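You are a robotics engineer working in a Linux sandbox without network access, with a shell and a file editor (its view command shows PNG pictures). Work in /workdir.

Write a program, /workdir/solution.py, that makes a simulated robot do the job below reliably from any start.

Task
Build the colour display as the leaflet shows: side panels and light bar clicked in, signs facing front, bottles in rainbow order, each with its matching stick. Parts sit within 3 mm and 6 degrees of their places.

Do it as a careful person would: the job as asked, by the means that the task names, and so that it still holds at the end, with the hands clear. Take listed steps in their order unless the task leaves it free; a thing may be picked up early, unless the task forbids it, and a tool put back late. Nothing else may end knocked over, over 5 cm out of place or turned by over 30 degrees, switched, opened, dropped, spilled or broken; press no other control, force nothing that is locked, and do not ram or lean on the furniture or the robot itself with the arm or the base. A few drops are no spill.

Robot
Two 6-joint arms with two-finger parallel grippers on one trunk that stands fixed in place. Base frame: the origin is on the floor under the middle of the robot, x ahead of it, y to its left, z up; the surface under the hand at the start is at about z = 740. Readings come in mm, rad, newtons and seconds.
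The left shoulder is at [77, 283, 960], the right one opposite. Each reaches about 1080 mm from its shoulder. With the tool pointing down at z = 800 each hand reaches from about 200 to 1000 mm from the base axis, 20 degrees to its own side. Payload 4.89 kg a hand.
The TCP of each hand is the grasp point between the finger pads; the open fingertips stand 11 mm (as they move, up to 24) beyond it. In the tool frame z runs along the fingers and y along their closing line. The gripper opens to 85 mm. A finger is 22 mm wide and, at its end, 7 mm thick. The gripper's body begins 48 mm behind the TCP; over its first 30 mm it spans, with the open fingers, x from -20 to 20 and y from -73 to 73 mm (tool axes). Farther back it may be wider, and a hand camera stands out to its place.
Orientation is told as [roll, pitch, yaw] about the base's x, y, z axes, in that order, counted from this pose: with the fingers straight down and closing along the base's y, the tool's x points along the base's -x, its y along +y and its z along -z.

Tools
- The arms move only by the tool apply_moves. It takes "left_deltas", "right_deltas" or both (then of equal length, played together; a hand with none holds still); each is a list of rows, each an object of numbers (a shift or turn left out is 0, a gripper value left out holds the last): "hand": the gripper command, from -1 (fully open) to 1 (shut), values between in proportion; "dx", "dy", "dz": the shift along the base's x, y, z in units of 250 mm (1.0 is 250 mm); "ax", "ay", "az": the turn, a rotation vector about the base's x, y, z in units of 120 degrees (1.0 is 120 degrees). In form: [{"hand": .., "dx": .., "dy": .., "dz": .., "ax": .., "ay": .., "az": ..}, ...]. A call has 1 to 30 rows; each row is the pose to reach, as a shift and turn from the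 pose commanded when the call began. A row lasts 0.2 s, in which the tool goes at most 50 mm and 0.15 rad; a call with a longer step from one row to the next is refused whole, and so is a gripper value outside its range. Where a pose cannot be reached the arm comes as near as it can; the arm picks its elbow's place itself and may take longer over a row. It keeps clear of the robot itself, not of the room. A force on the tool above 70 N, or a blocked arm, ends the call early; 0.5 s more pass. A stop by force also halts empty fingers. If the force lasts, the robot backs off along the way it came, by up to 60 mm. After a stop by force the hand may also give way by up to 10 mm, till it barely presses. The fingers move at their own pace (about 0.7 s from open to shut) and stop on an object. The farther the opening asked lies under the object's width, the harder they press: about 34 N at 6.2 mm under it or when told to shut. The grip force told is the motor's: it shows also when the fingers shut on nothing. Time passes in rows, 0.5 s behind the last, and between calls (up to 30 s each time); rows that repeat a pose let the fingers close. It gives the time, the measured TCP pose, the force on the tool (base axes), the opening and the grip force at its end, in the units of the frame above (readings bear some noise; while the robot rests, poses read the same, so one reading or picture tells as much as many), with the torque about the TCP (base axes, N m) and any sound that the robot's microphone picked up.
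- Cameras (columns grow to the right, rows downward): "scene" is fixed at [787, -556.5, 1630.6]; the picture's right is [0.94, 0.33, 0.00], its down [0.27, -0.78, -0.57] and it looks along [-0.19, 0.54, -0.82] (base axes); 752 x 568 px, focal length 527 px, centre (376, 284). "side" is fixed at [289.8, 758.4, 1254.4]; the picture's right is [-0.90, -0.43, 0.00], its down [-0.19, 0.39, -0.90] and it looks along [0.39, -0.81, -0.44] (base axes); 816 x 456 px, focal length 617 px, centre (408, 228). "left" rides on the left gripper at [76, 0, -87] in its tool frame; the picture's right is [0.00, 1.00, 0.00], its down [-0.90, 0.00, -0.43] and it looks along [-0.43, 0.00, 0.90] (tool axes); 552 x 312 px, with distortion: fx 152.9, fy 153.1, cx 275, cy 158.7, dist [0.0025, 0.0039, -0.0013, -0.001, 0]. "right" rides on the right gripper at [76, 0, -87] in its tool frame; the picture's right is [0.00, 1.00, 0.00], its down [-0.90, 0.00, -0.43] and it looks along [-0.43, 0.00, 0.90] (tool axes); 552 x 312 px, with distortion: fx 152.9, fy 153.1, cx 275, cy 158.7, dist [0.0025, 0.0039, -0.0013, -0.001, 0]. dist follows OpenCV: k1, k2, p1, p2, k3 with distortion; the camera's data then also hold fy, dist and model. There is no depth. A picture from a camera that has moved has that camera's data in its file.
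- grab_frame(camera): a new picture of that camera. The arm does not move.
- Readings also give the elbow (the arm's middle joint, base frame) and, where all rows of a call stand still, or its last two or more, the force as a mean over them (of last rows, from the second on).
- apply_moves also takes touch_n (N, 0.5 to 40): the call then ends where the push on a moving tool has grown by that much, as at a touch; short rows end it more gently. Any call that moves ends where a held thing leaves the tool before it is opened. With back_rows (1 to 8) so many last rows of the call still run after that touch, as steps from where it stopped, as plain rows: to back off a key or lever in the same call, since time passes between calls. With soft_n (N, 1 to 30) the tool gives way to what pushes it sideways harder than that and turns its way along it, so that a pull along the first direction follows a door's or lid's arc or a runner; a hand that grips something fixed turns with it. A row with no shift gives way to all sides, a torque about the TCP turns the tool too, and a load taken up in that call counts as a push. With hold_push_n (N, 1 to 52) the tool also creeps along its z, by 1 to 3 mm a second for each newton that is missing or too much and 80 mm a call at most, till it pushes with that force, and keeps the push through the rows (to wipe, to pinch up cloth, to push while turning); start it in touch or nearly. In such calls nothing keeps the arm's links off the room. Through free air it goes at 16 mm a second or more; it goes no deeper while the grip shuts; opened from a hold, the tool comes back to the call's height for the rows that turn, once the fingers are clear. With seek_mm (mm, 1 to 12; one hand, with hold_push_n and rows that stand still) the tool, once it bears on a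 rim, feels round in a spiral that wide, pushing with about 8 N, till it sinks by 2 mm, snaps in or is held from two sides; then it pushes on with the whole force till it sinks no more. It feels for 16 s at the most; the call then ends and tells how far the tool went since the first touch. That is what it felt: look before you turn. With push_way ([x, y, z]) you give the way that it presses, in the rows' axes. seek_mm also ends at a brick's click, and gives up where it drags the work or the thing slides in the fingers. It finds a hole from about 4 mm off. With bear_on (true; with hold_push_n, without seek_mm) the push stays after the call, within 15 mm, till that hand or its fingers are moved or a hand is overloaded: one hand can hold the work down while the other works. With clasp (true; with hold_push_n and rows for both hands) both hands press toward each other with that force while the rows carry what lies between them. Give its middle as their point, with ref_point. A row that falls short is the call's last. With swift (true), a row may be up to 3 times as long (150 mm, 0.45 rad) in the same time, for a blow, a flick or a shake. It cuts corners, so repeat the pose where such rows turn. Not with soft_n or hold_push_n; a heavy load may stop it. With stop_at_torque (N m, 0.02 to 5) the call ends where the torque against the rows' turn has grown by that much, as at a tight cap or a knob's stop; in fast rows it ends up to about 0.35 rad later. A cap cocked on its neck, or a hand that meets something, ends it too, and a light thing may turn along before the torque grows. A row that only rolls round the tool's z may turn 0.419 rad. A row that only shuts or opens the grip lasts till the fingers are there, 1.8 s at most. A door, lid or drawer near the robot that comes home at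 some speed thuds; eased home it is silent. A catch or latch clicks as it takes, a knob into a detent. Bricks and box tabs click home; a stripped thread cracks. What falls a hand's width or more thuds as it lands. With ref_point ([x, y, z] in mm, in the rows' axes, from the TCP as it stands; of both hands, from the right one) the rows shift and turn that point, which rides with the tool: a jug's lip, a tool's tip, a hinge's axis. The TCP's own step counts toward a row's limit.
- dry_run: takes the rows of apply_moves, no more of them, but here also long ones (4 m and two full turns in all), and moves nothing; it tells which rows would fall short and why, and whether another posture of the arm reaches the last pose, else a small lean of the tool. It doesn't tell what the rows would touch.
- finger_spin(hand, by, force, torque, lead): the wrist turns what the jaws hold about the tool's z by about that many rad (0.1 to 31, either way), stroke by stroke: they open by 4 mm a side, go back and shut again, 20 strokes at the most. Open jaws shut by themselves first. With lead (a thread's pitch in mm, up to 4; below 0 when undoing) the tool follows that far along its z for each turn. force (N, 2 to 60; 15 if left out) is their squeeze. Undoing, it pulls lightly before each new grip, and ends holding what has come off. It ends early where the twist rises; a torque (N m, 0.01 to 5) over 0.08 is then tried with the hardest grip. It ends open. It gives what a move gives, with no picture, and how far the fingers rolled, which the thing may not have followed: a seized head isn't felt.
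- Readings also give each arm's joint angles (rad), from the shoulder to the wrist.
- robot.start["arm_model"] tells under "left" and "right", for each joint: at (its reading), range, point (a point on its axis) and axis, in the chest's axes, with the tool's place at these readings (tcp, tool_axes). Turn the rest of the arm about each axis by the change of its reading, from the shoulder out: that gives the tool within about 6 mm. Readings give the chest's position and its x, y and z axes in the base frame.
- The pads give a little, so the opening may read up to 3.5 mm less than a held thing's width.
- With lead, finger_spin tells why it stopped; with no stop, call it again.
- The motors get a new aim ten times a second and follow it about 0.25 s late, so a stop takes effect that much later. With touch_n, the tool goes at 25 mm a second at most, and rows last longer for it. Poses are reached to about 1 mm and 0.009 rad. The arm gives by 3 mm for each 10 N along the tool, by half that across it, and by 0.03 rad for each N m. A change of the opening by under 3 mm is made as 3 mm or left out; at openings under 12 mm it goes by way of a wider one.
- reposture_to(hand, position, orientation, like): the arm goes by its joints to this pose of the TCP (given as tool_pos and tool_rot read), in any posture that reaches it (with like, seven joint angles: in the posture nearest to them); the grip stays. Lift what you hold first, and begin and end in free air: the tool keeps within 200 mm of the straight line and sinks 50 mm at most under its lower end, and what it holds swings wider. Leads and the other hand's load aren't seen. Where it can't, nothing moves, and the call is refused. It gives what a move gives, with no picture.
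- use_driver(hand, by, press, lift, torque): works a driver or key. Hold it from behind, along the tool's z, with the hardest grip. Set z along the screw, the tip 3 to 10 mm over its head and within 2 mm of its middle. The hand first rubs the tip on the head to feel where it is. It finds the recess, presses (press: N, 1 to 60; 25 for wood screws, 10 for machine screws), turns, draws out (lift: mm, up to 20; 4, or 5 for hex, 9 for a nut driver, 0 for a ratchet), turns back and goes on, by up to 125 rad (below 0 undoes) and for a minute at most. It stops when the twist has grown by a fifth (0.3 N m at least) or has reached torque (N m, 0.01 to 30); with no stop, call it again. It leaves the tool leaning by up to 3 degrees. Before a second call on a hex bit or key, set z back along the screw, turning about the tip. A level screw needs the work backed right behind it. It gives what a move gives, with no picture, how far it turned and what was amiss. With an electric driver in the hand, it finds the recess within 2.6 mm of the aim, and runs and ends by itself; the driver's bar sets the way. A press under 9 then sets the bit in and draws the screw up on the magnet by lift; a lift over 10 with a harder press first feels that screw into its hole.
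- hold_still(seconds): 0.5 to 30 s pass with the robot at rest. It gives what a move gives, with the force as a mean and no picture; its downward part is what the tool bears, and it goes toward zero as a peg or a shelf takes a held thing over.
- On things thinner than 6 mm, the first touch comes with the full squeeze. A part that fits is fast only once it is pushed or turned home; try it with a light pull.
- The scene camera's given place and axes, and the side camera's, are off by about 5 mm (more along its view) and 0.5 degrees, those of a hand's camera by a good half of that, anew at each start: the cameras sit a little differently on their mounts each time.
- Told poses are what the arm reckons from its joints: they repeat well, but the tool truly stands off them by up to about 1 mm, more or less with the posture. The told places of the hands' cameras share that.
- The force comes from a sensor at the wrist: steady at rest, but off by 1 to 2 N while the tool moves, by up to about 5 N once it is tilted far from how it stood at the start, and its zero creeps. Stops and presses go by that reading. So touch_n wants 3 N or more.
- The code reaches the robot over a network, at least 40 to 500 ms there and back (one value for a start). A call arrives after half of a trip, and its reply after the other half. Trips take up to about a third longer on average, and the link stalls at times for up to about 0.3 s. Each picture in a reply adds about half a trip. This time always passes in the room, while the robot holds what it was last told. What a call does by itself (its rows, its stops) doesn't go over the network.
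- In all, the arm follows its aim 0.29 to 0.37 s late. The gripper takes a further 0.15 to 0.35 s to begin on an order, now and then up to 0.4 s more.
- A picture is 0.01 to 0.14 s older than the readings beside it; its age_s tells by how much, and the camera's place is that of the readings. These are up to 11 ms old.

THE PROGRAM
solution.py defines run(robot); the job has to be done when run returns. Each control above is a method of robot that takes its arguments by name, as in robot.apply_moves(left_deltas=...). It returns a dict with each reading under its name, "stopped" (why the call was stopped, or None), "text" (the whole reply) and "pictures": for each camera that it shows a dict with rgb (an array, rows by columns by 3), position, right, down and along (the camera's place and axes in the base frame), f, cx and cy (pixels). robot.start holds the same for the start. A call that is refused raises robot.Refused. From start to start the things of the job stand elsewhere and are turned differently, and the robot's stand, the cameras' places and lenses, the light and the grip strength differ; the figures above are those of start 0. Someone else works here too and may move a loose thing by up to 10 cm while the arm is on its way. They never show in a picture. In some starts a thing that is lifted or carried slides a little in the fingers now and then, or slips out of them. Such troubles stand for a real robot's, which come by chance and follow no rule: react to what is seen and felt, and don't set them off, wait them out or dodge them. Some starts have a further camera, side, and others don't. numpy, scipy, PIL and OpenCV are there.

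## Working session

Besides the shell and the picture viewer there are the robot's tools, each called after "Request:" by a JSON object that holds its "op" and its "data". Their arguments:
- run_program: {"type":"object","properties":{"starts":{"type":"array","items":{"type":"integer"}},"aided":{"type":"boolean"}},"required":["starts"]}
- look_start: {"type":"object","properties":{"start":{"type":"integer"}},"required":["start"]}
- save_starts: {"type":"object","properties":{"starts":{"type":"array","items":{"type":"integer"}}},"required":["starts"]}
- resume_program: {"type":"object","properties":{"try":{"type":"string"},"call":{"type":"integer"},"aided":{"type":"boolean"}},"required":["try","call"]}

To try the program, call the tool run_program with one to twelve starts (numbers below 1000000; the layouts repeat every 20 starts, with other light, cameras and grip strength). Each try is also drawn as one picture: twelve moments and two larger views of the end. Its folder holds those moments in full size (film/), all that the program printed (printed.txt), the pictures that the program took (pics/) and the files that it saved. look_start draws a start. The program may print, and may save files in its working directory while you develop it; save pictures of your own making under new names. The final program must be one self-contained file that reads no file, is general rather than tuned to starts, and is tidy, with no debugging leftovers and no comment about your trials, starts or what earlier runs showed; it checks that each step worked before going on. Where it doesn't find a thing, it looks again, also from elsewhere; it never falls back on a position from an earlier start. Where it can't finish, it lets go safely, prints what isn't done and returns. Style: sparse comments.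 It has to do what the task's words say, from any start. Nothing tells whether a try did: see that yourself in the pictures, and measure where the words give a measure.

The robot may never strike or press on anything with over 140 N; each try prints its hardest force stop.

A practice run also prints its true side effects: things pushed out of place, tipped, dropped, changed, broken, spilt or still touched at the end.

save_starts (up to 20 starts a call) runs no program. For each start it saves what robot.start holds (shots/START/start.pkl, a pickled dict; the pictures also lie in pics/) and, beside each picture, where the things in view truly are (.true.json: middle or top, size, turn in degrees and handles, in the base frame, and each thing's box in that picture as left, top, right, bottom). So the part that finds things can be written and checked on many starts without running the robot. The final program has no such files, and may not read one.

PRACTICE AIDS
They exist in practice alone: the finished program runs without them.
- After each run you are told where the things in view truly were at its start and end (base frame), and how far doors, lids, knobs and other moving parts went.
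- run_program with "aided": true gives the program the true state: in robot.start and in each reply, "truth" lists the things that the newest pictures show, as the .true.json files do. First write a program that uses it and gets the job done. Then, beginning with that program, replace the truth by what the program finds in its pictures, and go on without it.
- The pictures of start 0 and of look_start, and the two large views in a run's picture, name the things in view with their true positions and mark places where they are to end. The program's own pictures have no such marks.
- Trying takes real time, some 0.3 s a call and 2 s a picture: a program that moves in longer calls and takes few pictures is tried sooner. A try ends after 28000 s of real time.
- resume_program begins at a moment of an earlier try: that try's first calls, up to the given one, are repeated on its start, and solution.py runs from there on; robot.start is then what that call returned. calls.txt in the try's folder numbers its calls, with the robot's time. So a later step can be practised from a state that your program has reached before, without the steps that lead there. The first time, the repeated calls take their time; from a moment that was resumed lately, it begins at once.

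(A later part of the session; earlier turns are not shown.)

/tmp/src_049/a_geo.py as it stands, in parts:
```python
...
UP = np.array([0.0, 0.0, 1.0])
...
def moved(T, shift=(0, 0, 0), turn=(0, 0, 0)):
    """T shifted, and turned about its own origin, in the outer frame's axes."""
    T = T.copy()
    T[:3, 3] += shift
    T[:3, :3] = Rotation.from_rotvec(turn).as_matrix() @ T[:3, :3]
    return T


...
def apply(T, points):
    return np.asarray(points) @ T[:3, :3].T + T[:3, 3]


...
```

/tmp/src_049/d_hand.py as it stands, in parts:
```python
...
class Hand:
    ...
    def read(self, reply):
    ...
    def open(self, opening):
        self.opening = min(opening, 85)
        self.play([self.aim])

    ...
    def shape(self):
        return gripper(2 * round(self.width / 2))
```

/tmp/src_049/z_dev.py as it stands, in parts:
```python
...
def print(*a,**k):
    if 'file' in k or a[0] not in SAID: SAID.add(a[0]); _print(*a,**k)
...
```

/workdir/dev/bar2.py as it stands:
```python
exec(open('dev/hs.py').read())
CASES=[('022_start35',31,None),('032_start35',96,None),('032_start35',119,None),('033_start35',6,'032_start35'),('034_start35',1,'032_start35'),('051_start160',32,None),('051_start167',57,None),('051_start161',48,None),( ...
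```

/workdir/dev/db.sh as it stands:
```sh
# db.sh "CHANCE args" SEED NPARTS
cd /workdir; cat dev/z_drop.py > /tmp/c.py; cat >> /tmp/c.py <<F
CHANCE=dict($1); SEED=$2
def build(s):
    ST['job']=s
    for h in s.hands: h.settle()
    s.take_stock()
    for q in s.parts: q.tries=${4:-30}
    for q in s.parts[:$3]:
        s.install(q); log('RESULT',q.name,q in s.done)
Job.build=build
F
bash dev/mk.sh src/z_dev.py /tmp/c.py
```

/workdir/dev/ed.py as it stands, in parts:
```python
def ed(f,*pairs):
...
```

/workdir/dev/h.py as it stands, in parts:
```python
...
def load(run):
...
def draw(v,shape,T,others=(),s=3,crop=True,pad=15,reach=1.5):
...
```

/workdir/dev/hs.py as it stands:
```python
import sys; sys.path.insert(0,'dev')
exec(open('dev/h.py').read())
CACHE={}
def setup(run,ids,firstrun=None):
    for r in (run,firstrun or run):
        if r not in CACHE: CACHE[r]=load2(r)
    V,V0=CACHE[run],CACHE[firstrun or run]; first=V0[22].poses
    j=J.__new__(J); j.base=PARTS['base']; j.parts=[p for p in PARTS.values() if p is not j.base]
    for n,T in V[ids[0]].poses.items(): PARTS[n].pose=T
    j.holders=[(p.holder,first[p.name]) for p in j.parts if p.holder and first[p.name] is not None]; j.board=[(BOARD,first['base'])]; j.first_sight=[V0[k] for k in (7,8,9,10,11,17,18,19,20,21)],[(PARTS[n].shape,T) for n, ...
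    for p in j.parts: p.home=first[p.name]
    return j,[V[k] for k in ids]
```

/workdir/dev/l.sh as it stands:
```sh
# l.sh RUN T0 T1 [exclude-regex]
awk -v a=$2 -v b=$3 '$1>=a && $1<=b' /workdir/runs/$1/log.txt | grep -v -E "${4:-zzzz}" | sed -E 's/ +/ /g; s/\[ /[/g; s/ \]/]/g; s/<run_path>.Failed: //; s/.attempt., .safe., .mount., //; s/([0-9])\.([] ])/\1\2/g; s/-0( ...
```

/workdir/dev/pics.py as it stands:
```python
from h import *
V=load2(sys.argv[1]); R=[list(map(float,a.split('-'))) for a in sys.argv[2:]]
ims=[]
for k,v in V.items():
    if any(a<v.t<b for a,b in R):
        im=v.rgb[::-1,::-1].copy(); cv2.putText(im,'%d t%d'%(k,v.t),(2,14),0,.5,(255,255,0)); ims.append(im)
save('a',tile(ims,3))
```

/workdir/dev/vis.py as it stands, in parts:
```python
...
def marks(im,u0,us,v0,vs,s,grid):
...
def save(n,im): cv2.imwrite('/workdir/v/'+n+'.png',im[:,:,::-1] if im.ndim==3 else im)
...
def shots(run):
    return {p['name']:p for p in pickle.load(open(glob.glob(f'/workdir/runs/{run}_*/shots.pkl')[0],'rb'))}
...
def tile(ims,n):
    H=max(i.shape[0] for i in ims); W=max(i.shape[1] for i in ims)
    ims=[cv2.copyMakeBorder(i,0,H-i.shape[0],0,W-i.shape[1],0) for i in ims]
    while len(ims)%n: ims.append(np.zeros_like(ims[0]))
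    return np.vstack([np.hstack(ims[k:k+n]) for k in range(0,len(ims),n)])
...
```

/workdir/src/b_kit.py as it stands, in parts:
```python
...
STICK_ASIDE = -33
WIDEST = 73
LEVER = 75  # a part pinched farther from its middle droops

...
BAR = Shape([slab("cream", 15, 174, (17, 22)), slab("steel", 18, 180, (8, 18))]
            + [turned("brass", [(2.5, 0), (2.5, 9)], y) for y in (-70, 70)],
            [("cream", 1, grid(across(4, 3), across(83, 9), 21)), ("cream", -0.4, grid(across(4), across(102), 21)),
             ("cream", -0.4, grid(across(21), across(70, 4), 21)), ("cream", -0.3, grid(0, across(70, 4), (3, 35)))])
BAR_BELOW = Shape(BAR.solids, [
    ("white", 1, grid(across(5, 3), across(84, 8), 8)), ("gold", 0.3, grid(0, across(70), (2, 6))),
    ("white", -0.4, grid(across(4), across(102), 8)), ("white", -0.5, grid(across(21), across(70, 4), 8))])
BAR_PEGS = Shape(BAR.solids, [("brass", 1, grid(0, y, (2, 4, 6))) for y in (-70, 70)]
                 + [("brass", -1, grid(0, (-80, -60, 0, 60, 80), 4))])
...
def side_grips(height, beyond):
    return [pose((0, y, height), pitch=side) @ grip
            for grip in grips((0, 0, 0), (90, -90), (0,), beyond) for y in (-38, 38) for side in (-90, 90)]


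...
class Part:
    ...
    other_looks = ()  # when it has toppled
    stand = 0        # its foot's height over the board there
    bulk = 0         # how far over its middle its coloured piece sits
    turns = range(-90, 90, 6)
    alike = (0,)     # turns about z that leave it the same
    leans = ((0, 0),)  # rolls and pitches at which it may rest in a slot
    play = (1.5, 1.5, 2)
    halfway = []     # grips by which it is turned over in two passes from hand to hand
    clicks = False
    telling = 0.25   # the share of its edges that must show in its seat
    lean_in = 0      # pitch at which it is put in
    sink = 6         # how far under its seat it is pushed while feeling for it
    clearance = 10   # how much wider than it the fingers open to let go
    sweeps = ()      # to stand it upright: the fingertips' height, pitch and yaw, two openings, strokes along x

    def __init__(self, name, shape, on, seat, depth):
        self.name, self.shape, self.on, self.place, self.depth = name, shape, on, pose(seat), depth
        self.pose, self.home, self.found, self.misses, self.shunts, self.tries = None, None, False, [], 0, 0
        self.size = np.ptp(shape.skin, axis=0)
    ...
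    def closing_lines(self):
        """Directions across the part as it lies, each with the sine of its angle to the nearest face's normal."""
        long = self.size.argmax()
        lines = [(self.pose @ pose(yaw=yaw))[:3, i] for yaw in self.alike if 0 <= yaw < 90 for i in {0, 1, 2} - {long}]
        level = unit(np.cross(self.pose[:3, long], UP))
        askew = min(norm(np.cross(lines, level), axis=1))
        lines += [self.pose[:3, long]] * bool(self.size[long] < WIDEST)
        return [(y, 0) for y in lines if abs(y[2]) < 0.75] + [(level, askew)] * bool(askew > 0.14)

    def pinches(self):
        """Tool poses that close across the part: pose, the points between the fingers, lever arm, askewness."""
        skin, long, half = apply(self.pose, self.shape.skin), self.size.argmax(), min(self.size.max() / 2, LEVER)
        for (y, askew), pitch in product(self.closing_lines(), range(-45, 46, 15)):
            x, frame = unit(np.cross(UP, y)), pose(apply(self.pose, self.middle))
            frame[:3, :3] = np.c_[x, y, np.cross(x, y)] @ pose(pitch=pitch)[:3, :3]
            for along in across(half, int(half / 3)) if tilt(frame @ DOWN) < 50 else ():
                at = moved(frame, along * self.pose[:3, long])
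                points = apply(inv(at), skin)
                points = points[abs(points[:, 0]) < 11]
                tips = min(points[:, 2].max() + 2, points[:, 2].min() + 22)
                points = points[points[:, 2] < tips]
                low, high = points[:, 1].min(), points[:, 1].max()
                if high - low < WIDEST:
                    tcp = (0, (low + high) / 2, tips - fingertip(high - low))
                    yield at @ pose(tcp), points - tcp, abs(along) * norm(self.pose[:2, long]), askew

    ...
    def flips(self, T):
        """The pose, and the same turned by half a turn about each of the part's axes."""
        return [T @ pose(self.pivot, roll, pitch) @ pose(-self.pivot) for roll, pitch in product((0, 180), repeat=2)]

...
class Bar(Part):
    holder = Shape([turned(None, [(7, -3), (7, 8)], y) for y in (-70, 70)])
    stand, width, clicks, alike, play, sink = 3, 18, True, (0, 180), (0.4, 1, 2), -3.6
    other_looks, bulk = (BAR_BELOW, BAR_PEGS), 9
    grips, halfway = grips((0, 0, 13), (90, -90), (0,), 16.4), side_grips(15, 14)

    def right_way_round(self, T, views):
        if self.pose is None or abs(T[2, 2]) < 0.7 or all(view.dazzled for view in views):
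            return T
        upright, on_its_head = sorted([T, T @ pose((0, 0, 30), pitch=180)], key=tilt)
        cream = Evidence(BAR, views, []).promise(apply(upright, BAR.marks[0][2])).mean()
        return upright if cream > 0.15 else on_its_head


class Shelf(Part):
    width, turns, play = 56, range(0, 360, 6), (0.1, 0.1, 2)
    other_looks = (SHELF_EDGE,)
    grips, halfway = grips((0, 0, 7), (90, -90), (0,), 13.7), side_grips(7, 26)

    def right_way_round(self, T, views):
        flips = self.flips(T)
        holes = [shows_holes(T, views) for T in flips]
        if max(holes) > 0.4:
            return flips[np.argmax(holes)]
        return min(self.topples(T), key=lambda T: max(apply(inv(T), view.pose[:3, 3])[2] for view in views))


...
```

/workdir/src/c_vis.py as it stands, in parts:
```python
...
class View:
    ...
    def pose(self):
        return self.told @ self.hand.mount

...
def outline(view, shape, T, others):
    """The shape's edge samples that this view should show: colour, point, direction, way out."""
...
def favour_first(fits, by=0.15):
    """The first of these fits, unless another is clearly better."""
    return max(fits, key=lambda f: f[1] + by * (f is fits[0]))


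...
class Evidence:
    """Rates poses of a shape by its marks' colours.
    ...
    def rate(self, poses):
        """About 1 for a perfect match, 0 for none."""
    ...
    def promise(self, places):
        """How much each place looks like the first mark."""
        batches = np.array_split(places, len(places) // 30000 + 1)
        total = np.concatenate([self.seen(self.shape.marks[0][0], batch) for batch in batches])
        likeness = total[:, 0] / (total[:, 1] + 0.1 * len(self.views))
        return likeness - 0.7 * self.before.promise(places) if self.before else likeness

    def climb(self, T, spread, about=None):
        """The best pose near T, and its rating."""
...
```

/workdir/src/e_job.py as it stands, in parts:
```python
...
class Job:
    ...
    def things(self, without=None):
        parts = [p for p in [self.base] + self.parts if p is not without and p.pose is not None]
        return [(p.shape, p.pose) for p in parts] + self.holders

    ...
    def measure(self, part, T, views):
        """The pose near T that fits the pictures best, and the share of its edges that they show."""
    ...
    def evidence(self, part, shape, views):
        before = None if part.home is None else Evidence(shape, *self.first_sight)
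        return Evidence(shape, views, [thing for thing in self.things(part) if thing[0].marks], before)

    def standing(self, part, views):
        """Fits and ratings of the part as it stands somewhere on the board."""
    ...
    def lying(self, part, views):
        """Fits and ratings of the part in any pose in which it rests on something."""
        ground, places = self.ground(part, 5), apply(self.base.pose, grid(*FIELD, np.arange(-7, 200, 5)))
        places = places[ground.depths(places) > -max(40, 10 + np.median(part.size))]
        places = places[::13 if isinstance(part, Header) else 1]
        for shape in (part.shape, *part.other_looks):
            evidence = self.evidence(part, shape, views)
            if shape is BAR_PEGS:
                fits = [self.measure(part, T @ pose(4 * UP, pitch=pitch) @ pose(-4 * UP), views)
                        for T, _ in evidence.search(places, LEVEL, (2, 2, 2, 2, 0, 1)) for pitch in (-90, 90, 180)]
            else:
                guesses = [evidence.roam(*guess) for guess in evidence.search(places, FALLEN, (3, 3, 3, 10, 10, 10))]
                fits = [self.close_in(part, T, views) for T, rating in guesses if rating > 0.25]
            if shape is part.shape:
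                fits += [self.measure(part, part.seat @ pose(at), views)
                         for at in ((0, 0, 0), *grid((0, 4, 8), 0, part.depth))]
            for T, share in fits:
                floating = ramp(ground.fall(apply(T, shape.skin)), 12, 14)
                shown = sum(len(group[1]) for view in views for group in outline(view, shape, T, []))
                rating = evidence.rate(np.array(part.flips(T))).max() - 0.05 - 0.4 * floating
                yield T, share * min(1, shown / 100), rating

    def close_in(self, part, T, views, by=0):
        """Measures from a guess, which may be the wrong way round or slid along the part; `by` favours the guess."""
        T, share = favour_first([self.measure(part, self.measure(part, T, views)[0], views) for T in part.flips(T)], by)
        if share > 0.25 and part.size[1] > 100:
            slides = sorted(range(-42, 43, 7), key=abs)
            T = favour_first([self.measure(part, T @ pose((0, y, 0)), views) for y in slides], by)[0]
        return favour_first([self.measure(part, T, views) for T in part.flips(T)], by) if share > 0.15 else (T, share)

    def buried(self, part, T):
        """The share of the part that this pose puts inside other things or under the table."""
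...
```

```bash
cd /workdir; bash dev/l.sh 052_start173 255 765 'NOREACH|tester|fit |search|HELD|dropped|panel' | cut -c1-150; awk '$2>540 && $2<560' runs/052_start173/calls.txt | cut -c1-200; cd dev; python3 pics.py 052_start173 282-328 484-533
```

```text
256 DROP light bar [21.4 -214.7 74.9 -0.4 -0.3 0]
259 MOUNT light bar [21.4 -214.7 74.9 -0.4 -0.3 0]
259 SEEK light bar
280 SPOT light bar True [33.1 -253.5 10.7 2.9 80.4 -178] 
328 WAYS right [32.9 -253.8 17.2 -115 89.4 64.4] 1077 123 w22 a0.0 [670 -178 781 0 0 89] [572 -18 838 45 0 -11] [503 18 841 -45 0 -12]
352 TROUBLE the fingers didn't get it ['mount', 'take', 'take_fallen', 'pinch', 'close_on']
355 MOUNT light bar [32.9 -253.8 17.2 -115 89.4 64.4]
355 SEEK light bar
375 SPOT light bar False [32.9 -253.9 17.2 -115 89.4 64.4] 
482 SPOT light bar True [17.9 -253.7 27 -179.8 0.2 179.4] 
533 WAYS right [18.3 -251.8 26.2 -179.7 0.1 -0.5] 987 162 w18 a0.0 [666 -183 778 0 0 90] [588 -22 841 45 0 -11] [487 22 838 -45 0 -12]
552 STOP right [-0.5 -0.5 0.1] [-0.02 -0.06 3.06]
557 TROUBLE the fingers didn't get it ['mount', 'take', 'take_fallen', 'pinch', 'close_on']
560 MOUNT light bar [18.3 -251.8 26.2 -179.7 0.1 -0.5]
560 SEEK light bar
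580 SPOT light bar False [18.2 -251.7 26.3 -179.7 0.1 -0.6] 
686 SPOT light bar True [11 -253.7 26.8 179.7 0.2 178.6] 
737 WAYS right [11.2 -252 25.9 179.7 0.1 178.5] 577 159 w18 a0.0 [661 -183 778 0 0 89] [587 -22 841 45 0 -11] [487 22 838 -45 0 -12]
754 STOP right [-0.4 0 -0.4] [0.68 0.55 3.57]
760 TROUBLE the fingers didn't get it ['mount', 'take', 'take_fallen', 'pinch', 'close_on']
763 RESULT light bar False
763 END {}
763 CPU 483.301042978
175 541.8 s dry_run
176 542.2 s dry_run
177 547.2 s apply_moves
178 552.1 s apply_moves
179 553.5 s apply_moves
180 555.2 s apply_moves
181 557.0 s apply_moves
182 558.8 s apply_moves
```

View /workdir/v/a.png

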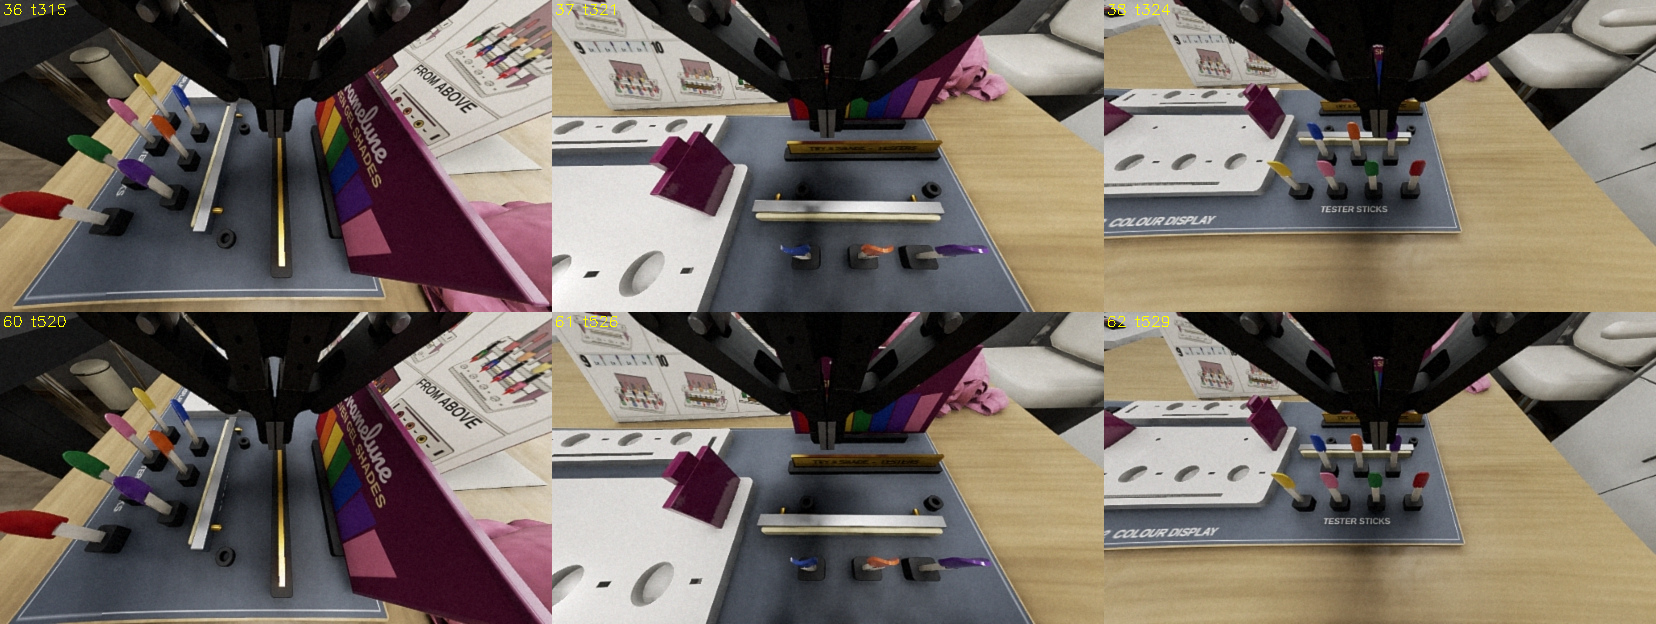

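```bash
cd /workdir; cat > /tmp/t.py <<'F'
exec(open('dev/bar2.py').read())
run='052_start173'
for ids in (range(32,36),range(36,40),range(40,44),range(40,60),range(60,64)):
    j,vs=setup(run,ids); part=PARTS['light bar']; print(ids)
    E=[j.evidence(part,s,vs) for s in (BAR,BAR_BELOW,BAR_PEGS)]
    def show(n,T,s):
        R=inv(j.base.pose)@T; print('   ',n,apply(R,(0,0,15)).round(),R[:3,2],'%.2f'%s,np.array([e.rate(T[None])[0] for e in E]),round(j.buried(part,T),2))
    for x in (33,27):
      T=j.base.pose@pose((x,-253.5,9),pitch=-90)
      show('true',*j.measure(part,T,vs))
    T,r=E[2].climb(T,(3,3,2,1,0,1)); show('pegs',T,r); show('m',*j.measure(part,T,vs)); show('ci',*j.close_in(part,T,vs,0.04))
    show('wrong',*j.measure(part,j.base.pose@pose((18,-253,26),pitch=180),vs))
ims=[draw(v,BAR,T,j.things(part),s=4) for v in vs]
save('a',tile([cv2.copyMakeBorder(i,0,max(0,650-i.shape[0]),0,max(0,900-i.shape[1]),0)[:650,:900] for i in ims],2))
F
python3 /tmp/t.py
```

```text
range(32, 36)
    true [  18. -252.   12.] [-0.97  0.01  0.23] 0.57 [0.47 0.41 0.35] 0.0
    true [  14. -252.    4.] [-1.    0.02 -0.01] 0.39 [0.06 0.23 0.14] 0.19
    pegs [  21. -253.    9.] [-1.    0.02 -0.  ] 0.61 [0.27 0.16 0.61] 0.0
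    m [  21. -253.   10.] [-1.    0.01 -0.03] 0.61 [0.31 0.15 0.57] 0.0
    ci [  19. -253.   13.] [-0.99  0.02  0.17] 0.63 [0.55 0.36 0.38] 0.0
    wrong [  19. -252.   17.] [ 0.   -0.01 -1.  ] 0.42 [0.14 0.41 0.  ] 0.0
range(36, 40)
    true [  20. -254.   10.] [-0.99  0.01 -0.1 ] 0.70 [0.36 0.31 0.46] 0.0
    true [  13. -253.    8.] [-1.  0.  0.] 0.32 [0.04 0.26 0.12] 0.0
    pegs [  22. -253.   10.] [-1.    0.02 -0.  ] 0.58 [0.33 0.23 0.58] 0.0
    m [  20. -254.   10.] [-0.99  0.01 -0.1 ] 0.70 [0.36 0.31 0.46] 0.0
    ci [  20. -254.   10.] [-0.99  0.01 -0.1 ] 0.69 [0.36 0.31 0.46] 0.0
    wrong [  18. -254.   12.] [ 0. -0. -1.] 0.35 [0.14 0.45 0.01] 0.0
range(40, 44)
    true [  18. -253.   10.] [-1.    0.01  0.  ] 0.59 [0.35 0.35 0.53] 0.0
    true [  12. -253.    6.] [-1.  0. -0.] 0.36 [0.02 0.28 0.1 ] 0.08
    pegs [  20. -253.    9.] [-1.    0.01 -0.  ] 0.66 [0.23 0.2  0.66] 0.0
    m [  20. -253.   10.] [-1.    0.01 -0.03] 0.59 [0.28 0.19 0.62] 0.0
    ci [  18. -253.   10.] [-1.    0.01  0.  ] 0.59 [0.35 0.35 0.53] 0.0
    wrong [  18. -255.   17.] [ 0.01 -0.01 -1.  ] 0.40 [ 0.12  0.37 -0.  ] 0.0
range(40, 60)
    true [  18. -253.   10.] [-1.    0.01 -0.01] 0.63 [0.31 0.33 0.36] 0.0
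    true [  12. -257.    4.] [-1.    0.01 -0.  ] 0.38 [-0.04  0.23  0.  ] 0.17
    pegs [  20. -254.    9.] [-1.    0.01 -0.  ] 0.45 [0.24 0.19 0.45] 0.0
    m [  19. -253.    9.] [-1.    0.01 -0.02] 0.56 [0.27 0.24 0.41] 0.0
    ci [  18. -253.   10.] [-1.    0.01 -0.01] 0.63 [0.31 0.33 0.36] 0.0
    wrong [  19. -252.   13.] [ 0.19 -0.01 -0.98] 0.44 [ 0.14  0.43 -0.  ] 0.0
range(60, 64)
    true [  18. -254.   11.] [-1.    0.01 -0.02] 0.67 [0.35 0.33 0.47] 0.0
    true [  13. -253.   10.] [-1.    0.    0.01] 0.35 [0.05 0.32 0.12] 0.0
    pegs [  21. -253.   11.] [-1.    0.02  0.  ] 0.76 [0.29 0.2  0.76] 0.0
    m [  18. -254.   11.] [-1.    0.01 -0.02] 0.67 [0.35 0.33 0.47] 0.0
    ci [  18. -254.   11.] [-1.    0.01 -0.02] 0.67 [0.35 0.33 0.47] 0.0
    wrong [  20. -253.   11.] [ 0. -0. -1.] 0.34 [0.19 0.35 0.  ] 0.0
```

View /workdir/v/a.png

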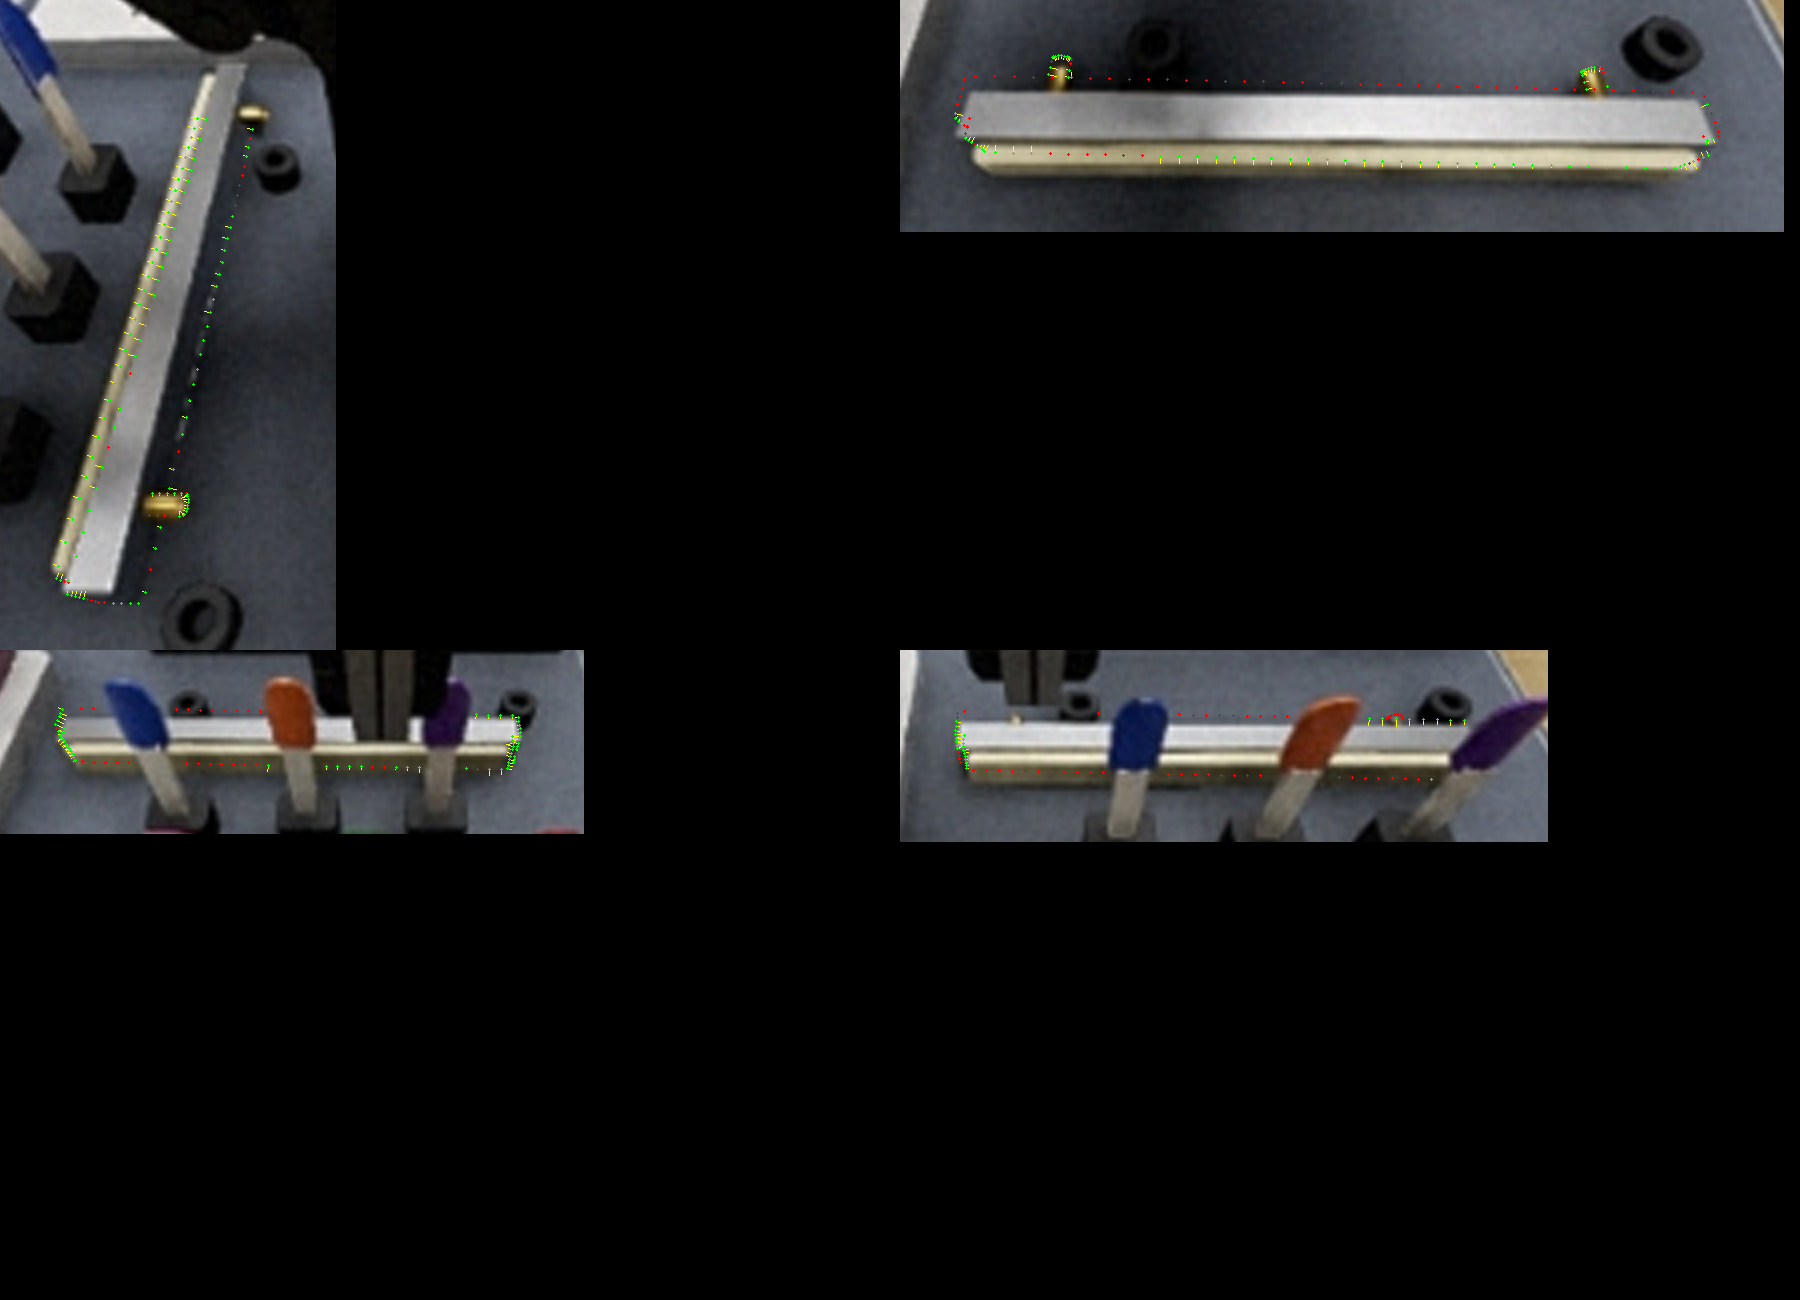

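```bash
cd /workdir; cat > /tmp/e.py <<'F'
import sys; sys.path.insert(0,'dev')
from ed import ed
ed('b_kit.py','WIDEST = 73\n','',
'    clicks = False\n','    clicks = False\n    widest = 73      # of the pinches\n',
'self.size[long] < WIDEST','self.size[long] < self.widest','high - low < WIDEST','high - low < self.widest',
'other_looks, bulk = (BAR_BELOW, BAR_PEGS), 9','other_looks, bulk, widest = (BAR_BELOW, BAR_PEGS), 4, 21',
'''side_grips(15, 14)

''','''side_grips(15, 14)

    def flips(self, T):
        return [moved(T @ pose(self.pivot, pitch=pitch) @ pose(-self.pivot), -lower * UP)
                for lower in (0, 6) for pitch in range(0, 360, 90)]

''','"""The pose, and the same turned by half a turn about each of the part\'s axes."""','"""The pose, and the turned ones that may be mistaken for it."""')
F
python3 /tmp/e.py; cat >> dev/bar2.py <<'F'
CASES+=[('052_start173',32,None),('052_start173',40,None),('052_start173',64,None)]
for run,t in (('052_start170',326),('052_start170',594),('052_start175',350),('052_start175',698)):
    CASES.append((run,[p['name'] for p in pickle.load(open(f'/workdir/runs/{run}/shots.pkl','rb')) if p['t']<=t+1][-4],None))
F
cat > dev/bar3.py <<'F'
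exec(open('dev/bar2.py').read())
from multiprocessing import Pool
def one(c):
    run,k,f=c
    j,vs=setup(run,range(k,k+4),f); part=PARTS['light bar']; t=time.time(); out=[(run,k)]
    F=[f for f in [*j.standing(part,vs),*j.lying(part,vs)] if j.buried(part,f[0])<.42]
    E=[j.evidence(part,s,vs) for s in (BAR,BAR_BELOW,BAR_PEGS)]; L=[]
    for T,s,r in sorted(F,key=lambda f:-f[1]-f[2]):
        R=inv(j.base.pose)@T
        if len(L)<2 and all(norm(R[:3,3]-q)>4 for q in L): L.append(R[:3,3]); out.append(('   ',apply(R,(0,0,15)).round(),R[:3,2],'%.2f %.2f'%(s,r),np.array([e.rate(T[None])[0] for e in E]),round(j.buried(part,T),2)))
    return out
with Pool(2) as p:
    for o in p.map(one,CASES,1):
        for l in o: print(*l)
F
time OMP_NUM_THREADS=1 python3 dev/bar3.py
```

```text
022_start35 31
    [  10. -236.   17.] [-0.22  0.01  0.97] 0.70 0.47 [-0.01  0.49 -0.01] 0.0
    [  10. -236.   15.] [-0.09  0.01 -1.  ] 0.61 0.47 [-0.01  0.49  0.16] 0.0
032_start35 96
    [-44. -65.  25.] [-1.   -0.03 -0.  ] 0.61 0.59 [0.62 0.28 0.64] 0.0
    [-40. -66.  15.] [-1.   -0.   -0.08] 0.63 0.48 [0.42 0.2  0.53] 0.41
032_start35 119
    [ 109. -152.   65.] [ 0.08  0.84 -0.54] 0.92 0.21 [0.44 0.34 0.  ] 0.0
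    [-57. -67.  27.] [-0.13 -0.04  0.99] 0.51 0.39 [0.15 0.06 0.  ] 0.01
033_start35 6
    [  -2. -141.   25.] [0.96 0.3  0.01] 0.56 0.85 [0.24 0.09 0.9 ] 0.0
    [ -23. -148.   25.] [-0.95 -0.3   0.  ] 0.36 0.84 [-0.    0.04  0.89] 0.0
034_start35 1
    [  11. -211.   18.] [ 0.11  0.13 -0.99] 0.57 0.72 [-0.06  0.44  0.77] 0.0
    [  11. -212.   23.] [-0.53 -0.2   0.82] 0.57 0.33 [-0.    0.28 -0.05] 0.0
051_start160 32
    [  -3. -124.   25.] [1.   0.08 0.01] 0.65 0.84 [0.26 0.09 0.89] 0.0
    [ -12. -125.   14.] [ 0.16  0.02 -0.99] 0.37 0.86 [0.   0.11 0.91] 0.38
051_start167 57
    [-13. -22.  24.] [-0.  0. -1.] 0.79 0.88 [-0.    0.16  0.93] 0.0
    [  35. -141.   23.] [-0.01  0.02 -1.  ] 0.35 0.64 [0.   0.15 0.69] 0.02
051_start161 48
    [-23. -82.  24.] [0.   0.01 1.  ] 0.57 0.67 [0.72 0.43 0.  ] 0.01
    [-22. -83.  18.] [0.   0.01 1.  ] 0.48 0.68 [0.61 0.29 0.  ] 0.22
051_start163 32
    [-40. -93.  24.] [0. 0. 1.] 0.64 0.74 [0.79 0.44 0.  ] 0.01
    [-40. -94.  30.] [-0.02  0.01  1.  ] 0.49 0.73 [0.61 0.5  0.  ] 0.0
051_start165 32
    [  40. -274.   27.] [-0. -0.  1.] 0.74 0.68 [0.73 0.49 0.  ] 0.0
    [  42. -273.   19.] [ 0.01 -0.01  1.  ] 0.28 0.68 [0.63 0.33 0.  ] 0.0
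051_start167 38
    [-35. -21.  24.] [0.   0.01 1.  ] 0.65 0.63 [0.68 0.   0.  ] 0.01
    [-35. -21.  18.] [ 0. -0.  1.] 0.51 0.68 [0.65 0.   0.  ] 0.28
052_start173 32
    [  18. -253.   13.] [-0.99  0.02  0.16] 0.64 0.50 [0.55 0.37 0.38] 0.0
    [ 140. -331.   10.] [ 0.01 -0.01 -1.  ] 0.31 0.31 [0.   0.   0.36] 0.14
052_start173 40
    [  20. -253.   10.] [-1.    0.01 -0.03] 0.59 0.57 [0.29 0.19 0.62] 0.0
    [  18. -253.   12.] [-0.02 -0.01  1.  ] 0.61 0.46 [0.01 0.39 0.05] 0.0
052_start173 64
    [  12. -233.   11.] [-0.01  0.    1.  ] 0.61 0.28 [ 0.04  0.27 -0.02] 0.02
    [ 151. -366.    2.] [-0.  0. -1.] 0.20 0.48 [0.   0.01 0.39] 0.17
052_start170 41
    [32.  1. 24.] [ 0.  0. -1.] 0.65 0.70 [-0.    0.07  0.75] 0.0
    [ 222. -258.   11.] [-0.94  0.02  0.35] 0.79 0.19 [-0.02  0.12  0.  ] 0.0
052_start170 72
    [  45. -263.    9.] [-0.77  0.63 -0.09] 0.21 0.50 [0.   0.08 0.55] 0.13
    [  53. -270.    3.] [-0.01 -0.   -1.  ] 0.18 0.43 [0.   0.13 0.48] 0.21
052_start175 41
    [  12. -173.   22.] [-0.92 -0.36  0.14] 0.65 0.42 [0.63 0.4  0.33] 0.0
    [  35. -164.   28.] [-0.77 -0.64  0.  ] 0.28 0.45 [0.04 0.05 0.5 ] 0.0
052_start175 78
    [-34. -13.  24.] [-0.  0.  1.] 0.74 0.61 [0.66 0.   0.  ] 0.02
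    [-33. -13.  18.] [-0. -0.  1.] 0.55 0.69 [0.57 0.   0.  ] 0.28
real	7m30.458s
user	14m22.214s
sys	0m1.898s
```

```bash
cd /workdir; cat > /tmp/e.py <<'F'
import sys; sys.path.insert(0,'dev')
from ed import ed
ed('b_kit.py',('        upright, on_its_head = sorted([T, T @ pose((0, 0, 30), pitch=180)], key=tilt)','\n\nclass Shelf'),
'''        *toppled, upright = sorted(self.flips(T)[:4], key=tilt, reverse=True)
        if Evidence(BAR, views, []).promise(apply(upright, BAR.marks[0][2])).mean() > 0.15:
            return upright
        pegs = Evidence(BAR_PEGS, views, [])
        return favour_first([(T, pegs.climb(T, (2, 2, 2, 0, 0, 0))[1]) for T in toppled])[0]
''')
ed('e_job.py','outline(view, shape, T, []))','outline(view, shape, T, self.things(part)))')
F
python3 /tmp/e.py; awk 'length>120' src/[a-e]*.py; bash dev/db.sh "Bar=1,Bottle=0.3,Stick=0.4,Sign=1" 13 20 7
```

```text
1873 solution.py
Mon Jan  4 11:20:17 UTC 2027
```

Request:
{"op": "run_program", "data": {"starts": [174,176,177,178], "aided": true}}

```text
start 174: the program ran to its end; ended at 2391 s after 1010 calls; force stops 0; side effects: none; picture: runs/053_start174/film.png
truly, at the start (base frame, mm): upper display shelf middle [779.0, -100.0, 756.0], turned -90.0 degrees; header sign middle [795.0, -378.0, 809.0], turned -90.0 degrees; red tester bottle middle [657.0, 110.0, 784.0], turned -115.0 degrees; orange tester bottle middle [592.0, 190.0, 784.0], turned -78.0 degrees; yellow tester bottle middle [657.0, 165.0, 784.0], turned -91.0 degrees; red tester stick middle [581.0, -433.0, 788.0], turned -90.0 degrees; orange tester stick middle [630.0, -364.0, 788.0], turned -90.0 degrees; yellow tester stick middle [580.0, -295.0, 788.0], turned -90.0 degrees; green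 tester bottle middle [592.0, 245.0, 784.0], turned -104.0 degrees; blue tester bottle middle [657.0, 220.0, 784.0], turned -67.0 degrees; purple tester bottle middle [592.0, 85.0, 784.0], turned -80.0 degrees; pink tester bottle middle [592.0, 135.0, 784.0], turned -93.0 degrees; green tester stick middle [580.0, -387.0, 788.0], turned -90.0 degrees; blue tester stick middle [630.0, -318.0, 788.0], turned -90.0 degrees; purple tester stick middle [630.0, -410.0, 788.0], turned -90.0 degrees; pink tester stick middle [580.0, -341.0, 788.0], turned -90.0 degrees
truly, at the end (base frame, mm): upper display shelf middle [687.0, -100.0, 830.0], turned -90.0 degrees; header sign middle [707.0, -100.0, 885.0], turned -90.0 degrees; red tester bottle middle [678.0, -18.0, 863.0], turned -116.0 degrees; orange tester bottle middle [679.0, -88.0, 863.0], turned -78.0 degrees; yellow tester bottle middle [679.0, -158.0, 863.0], turned 104.0 degrees; red tester stick middle [680.0, -51.0, 868.0], turned -91.0 degrees; orange tester stick middle [683.0, -121.0, 867.0], turned -90.0 degrees; yellow tester stick middle [682.0, -191.0, 867.0], turned -90.0 degrees; green tester bottle middle [621.0, 18.0, 791.0], turned -103.0 degrees; blue tester bottle middle [622.0, -53.0, 791.0], turned -67.0 degrees; purple tester bottle middle [621.0, -122.0, 791.0], turned -80.0 degrees; pink tester bottle middle [621.0, -193.0, 791.0], turned -93.0 degrees; green tester stick middle [627.0, 3.0, 767.0], turned -56.0 degrees; blue tester stick middle [626.0, -86.0, 795.0], turned -90.0 degrees; purple tester stick middle [626.0, -155.0, 795.0], turned -90.0 degrees; pink tester stick middle [626.0, -225.0, 795.0], turned -90.0 degrees
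light bar: dropped
yellow bottle: dropped
red stick: dropped
green stick: dropped
green stick: it lies where the fingers can't get at it
green stick: it had to be drawn to where there is more room
blue stick: dropped
pink stick: dropped
pink stick: it had to be laid where there is more room
front sign: dropped
front sign: it had to be drawn to where there is more room
Not done: orange stick, yellow stick, green stick, blue stick, purple stick

start 176: the program ran to its end; ended at 2358 s after 1015 calls; force stops 0; side effects: display tester orange on the floor; display tester pink on the floor; picture: runs/053_start176/film.png
truly, at the start (base frame, mm): upper display shelf middle [829.0, -50.0, 756.0], turned -90.0 degrees; header sign middle [845.0, -328.0, 809.0], turned -90.0 degrees; red tester bottle middle [707.0, 160.0, 784.0], turned -115.0 degrees; orange tester bottle middle [642.0, 240.0, 784.0], turned -78.0 degrees; yellow tester bottle middle [707.0, 215.0, 784.0], turned -91.0 degrees; red tester stick middle [630.0, -383.0, 788.0], turned -90.0 degrees; orange tester stick middle [680.0, -314.0, 788.0], turned -90.0 degrees; yellow tester stick middle [630.0, -245.0, 788.0], turned -90.0 degrees; green tester bottle middle [642.0, 295.0, 784.0], turned -104.0 degrees; blue tester bottle middle [707.0, 270.0, 784.0], turned -67.0 degrees; purple tester bottle middle [642.0, 135.0, 784.0], turned -80.0 degrees; pink tester bottle middle [642.0, 185.0, 784.0], turned -93.0 degrees; green tester stick middle [630.0, -337.0, 788.0], turned -90.0 degrees; blue tester stick middle [680.0, -268.0, 788.0], turned -90.0 degrees; purple tester stick middle [680.0, -360.0, 788.0], turned -90.0 degrees; pink tester stick middle [630.0,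 -291.0, 788.0], turned -90.0 degrees
truly, at the end (base frame, mm): upper display shelf middle [737.0, -49.0, 830.0], turned -90.0 degrees; header sign middle [756.0, -49.0, 885.0], turned -90.0 degrees; red tester bottle middle [728.0, 33.0, 863.0], turned 47.0 degrees; orange tester bottle middle [270.0, 244.0, 13.0], turned -133.0 degrees; yellow tester bottle middle [727.0, -108.0, 863.0], turned -55.0 degrees; red tester stick middle [732.0, 0.0, 867.0], turned -90.0 degrees; orange tester stick middle [732.0, -71.0, 867.0], turned -90.0 degrees; yellow tester stick middle [732.0, -140.0, 867.0], turned -90.0 degrees; green tester bottle middle [671.0, 68.0, 791.0], turned -104.0 degrees; blue tester bottle middle [671.0, -2.0, 791.0], turned -72.0 degrees; purple tester bottle middle [672.0, -72.0, 791.0], turned 122.0 degrees; pink tester bottle middle [215.0, 302.0, 13.0], turned 21.0 degrees; green tester stick middle [676.0, 34.0, 795.0], turned -90.0 degrees; blue tester stick middle [676.0, -36.0, 795.0], turned -90.0 degrees; purple tester stick middle [676.0, -105.0, 795.0], turned -90.0 degrees; pink tester stick middle [670.0, -176.0, 795.0], turned 92.0 degrees
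light bar: dropped
shelf: it isn't where it was
red bottle: dropped
orange bottle: dropped
orange bottle: it isn't to be seen
yellow bottle: dropped
purple bottle: it had to be laid where there is more room
purple bottle: dropped
purple bottle: the fingers didn't get it
pink bottle: dropped
pink bottle: it isn't to be seen
blue stick: dropped
pink stick: dropped
front sign: dropped
Not done: orange bottle, red stick, orange stick, yellow stick, pink bottle, blue stick, purple stick

start 177: the program ran to its end; ended at 2128 s after 1040 calls; force stops 0; side effects: none; picture: runs/053_start177/film.png
truly, at the start (base frame, mm): upper display shelf middle [829.0, 0.0, 756.0], turned -90.0 degrees; header sign middle [845.0, -278.0, 809.0], turned -90.0 degrees; red tester bottle middle [707.0, 210.0, 784.0], turned -115.0 degrees; orange tester bottle middle [642.0, 290.0, 784.0], turned -78.0 degrees; yellow tester bottle middle [707.0, 265.0, 784.0], turned -91.0 degrees; red tester stick middle [630.0, -333.0, 788.0], turned -90.0 degrees; orange tester stick middle [680.0, -264.0, 788.0], turned -90.0 degrees; yellow tester stick middle [630.0, -195.0, 788.0], turned -90.0 degrees; green tester bottle middle [642.0, 345.0, 784.0], turned -104.0 degrees; blue tester bottle middle [707.0, 320.0, 784.0], turned -67.0 degrees; purple tester bottle middle [642.0, 185.0, 784.0], turned -80.0 degrees; pink tester bottle middle [642.0, 235.0, 784.0], turned -93.0 degrees; green tester stick middle [630.0, -287.0, 788.0], turned -90.0 degrees; blue tester stick middle [680.0, -218.0, 788.0], turned -90.0 degrees; purple tester stick middle [680.0, -310.0, 788.0], turned -90.0 degrees; pink tester stick middle [630.0, -241.0, 788.0], turned -90.0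 degrees
truly, at the end (base frame, mm): upper display shelf middle [737.0, -1.0, 830.0], turned -90.0 degrees; header sign middle [756.0, -1.0, 885.0], turned -90.0 degrees; red tester bottle middle [728.0, 82.0, 863.0], turned -115.0 degrees; orange tester bottle middle [728.0, 11.0, 863.0], turned -78.0 degrees; yellow tester bottle middle [728.0, -59.0, 863.0], turned -91.0 degrees; red tester stick middle [732.0, 48.0, 867.0], turned -90.0 degrees; orange tester stick middle [732.0, -22.0, 867.0], turned -90.0 degrees; yellow tester stick middle [732.0, -92.0, 867.0], turned -90.0 degrees; green tester bottle middle [671.0, 116.0, 791.0], turned -104.0 degrees; blue tester bottle middle [672.0, 46.0, 791.0], turned -68.0 degrees; purple tester bottle middle [672.0, -23.0, 791.0], turned -80.0 degrees; pink tester bottle middle [672.0, -94.0, 791.0], turned -96.0 degrees; green tester stick middle [675.0, 84.0, 795.0], turned -90.0 degrees; blue tester stick middle [675.0, 14.0, 795.0], turned -90.0 degrees; purple tester stick middle [675.0, -57.0, 795.0], turned -90.0 degrees; pink tester stick middle [675.0, -127.0, 795.0], turned -90.0 degrees
light bar: dropped
light bar: it had to be drawn to where there is more room
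red stick: dropped
orange stick: dropped
orange stick: it had to be laid where there is more room
pink bottle: dropped
blue stick: dropped
purple stick: dropped
purple stick: it had to be laid where there is more room
pink stick: dropped
pink stick: it had to be laid where there is more room
front sign: dropped
Not done: red stick, orange stick, yellow stick, green stick, blue stick, purple stick, pink stick

start 178: the program ran to its end; ended at 2368 s after 1029 calls; force stops 0; side effects: display tester green on the floor; display tester purple broken; picture: runs/053_start178/film.png
truly, at the start (base frame, mm): upper display shelf middle [805.0, -111.0, 756.0], turned -93.0 degrees; header sign middle [795.0, -378.0, 809.0], turned -90.0 degrees; red tester bottle middle [657.0, 110.0, 784.0], turned -115.0 degrees; orange tester bottle middle [592.0, 190.0, 784.0], turned -78.0 degrees; yellow tester bottle middle [657.0, 165.0, 784.0], turned -91.0 degrees; red tester stick middle [581.0, -433.0, 788.0], turned -90.0 degrees; orange tester stick middle [630.0, -364.0, 788.0], turned -90.0 degrees; yellow tester stick middle [580.0, -295.0, 788.0], turned -90.0 degrees; green tester bottle middle [592.0, 245.0, 784.0], turned -104.0 degrees; blue tester bottle middle [657.0, 220.0, 784.0], turned -67.0 degrees; purple tester bottle middle [592.0, 85.0, 784.0], turned -80.0 degrees; pink tester bottle middle [592.0, 135.0, 784.0], turned -93.0 degrees; green tester stick middle [580.0, -387.0, 788.0], turned -90.0 degrees; blue tester stick middle [630.0, -318.0, 788.0], turned -90.0 degrees; purple tester stick middle [631.0, -410.0, 788.0], turned -90.0 degrees; pink tester stick middle [580.0, -341.0, 788.0], turned -90.0 degrees
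truly, at the end (base frame, mm): upper display shelf middle [687.0, -100.0, 830.0], turned -90.0 degrees; header sign middle [706.0, -100.0, 885.0], turned -90.0 degrees; red tester bottle middle [677.0, -19.0, 863.0], turned -170.0 degrees; orange tester bottle middle [678.0, -88.0, 863.0], turned -78.0 degrees; yellow tester bottle middle [678.0, -159.0, 863.0], turned -35.0 degrees; red tester stick middle [680.0, -51.0, 868.0], turned -91.0 degrees; orange tester stick middle [683.0, -121.0, 867.0], turned -90.0 degrees; yellow tester stick middle [683.0, -191.0, 867.0], turned -90.0 degrees; green tester bottle middle [620.0, -115.0, 13.0], turned 63.0 degrees; blue tester bottle middle [622.0, -53.0, 791.0], turned -69.0 degrees; purple tester bottle middle [-8317.0, 4294.0, -60004.0], turned 91.0 degrees; pink tester bottle middle [622.0, -193.0, 791.0], turned -93.0 degrees; green tester stick middle [626.0, -16.0, 795.0], turned -90.0 degrees; blue tester stick middle [626.0, -86.0, 795.0], turned -90.0 degrees; purple tester stick middle [626.0, -156.0, 795.0], turned -90.0 degrees; pink tester stick middle [626.0, -226.0, 795.0], turned -90.0 degrees
light bar: dropped
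red bottle: dropped
yellow bottle: dropped
red stick: dropped
green bottle: dropped
green bottle: it isn't to be seen
blue bottle: dropped
purple bottle: it is out of reach
purple bottle: dropped
purple bottle: it isn't to be seen
blue stick: dropped
purple stick: dropped
purple stick: the fingers didn't get it
pink stick: dropped
front sign: dropped
front sign: it had to be laid where there is more room
front sign: the fingers didn't get it
Not done: orange stick, yellow stick, green bottle, purple bottle, green stick, blue stick, purple stick, pink stick, front sign
```

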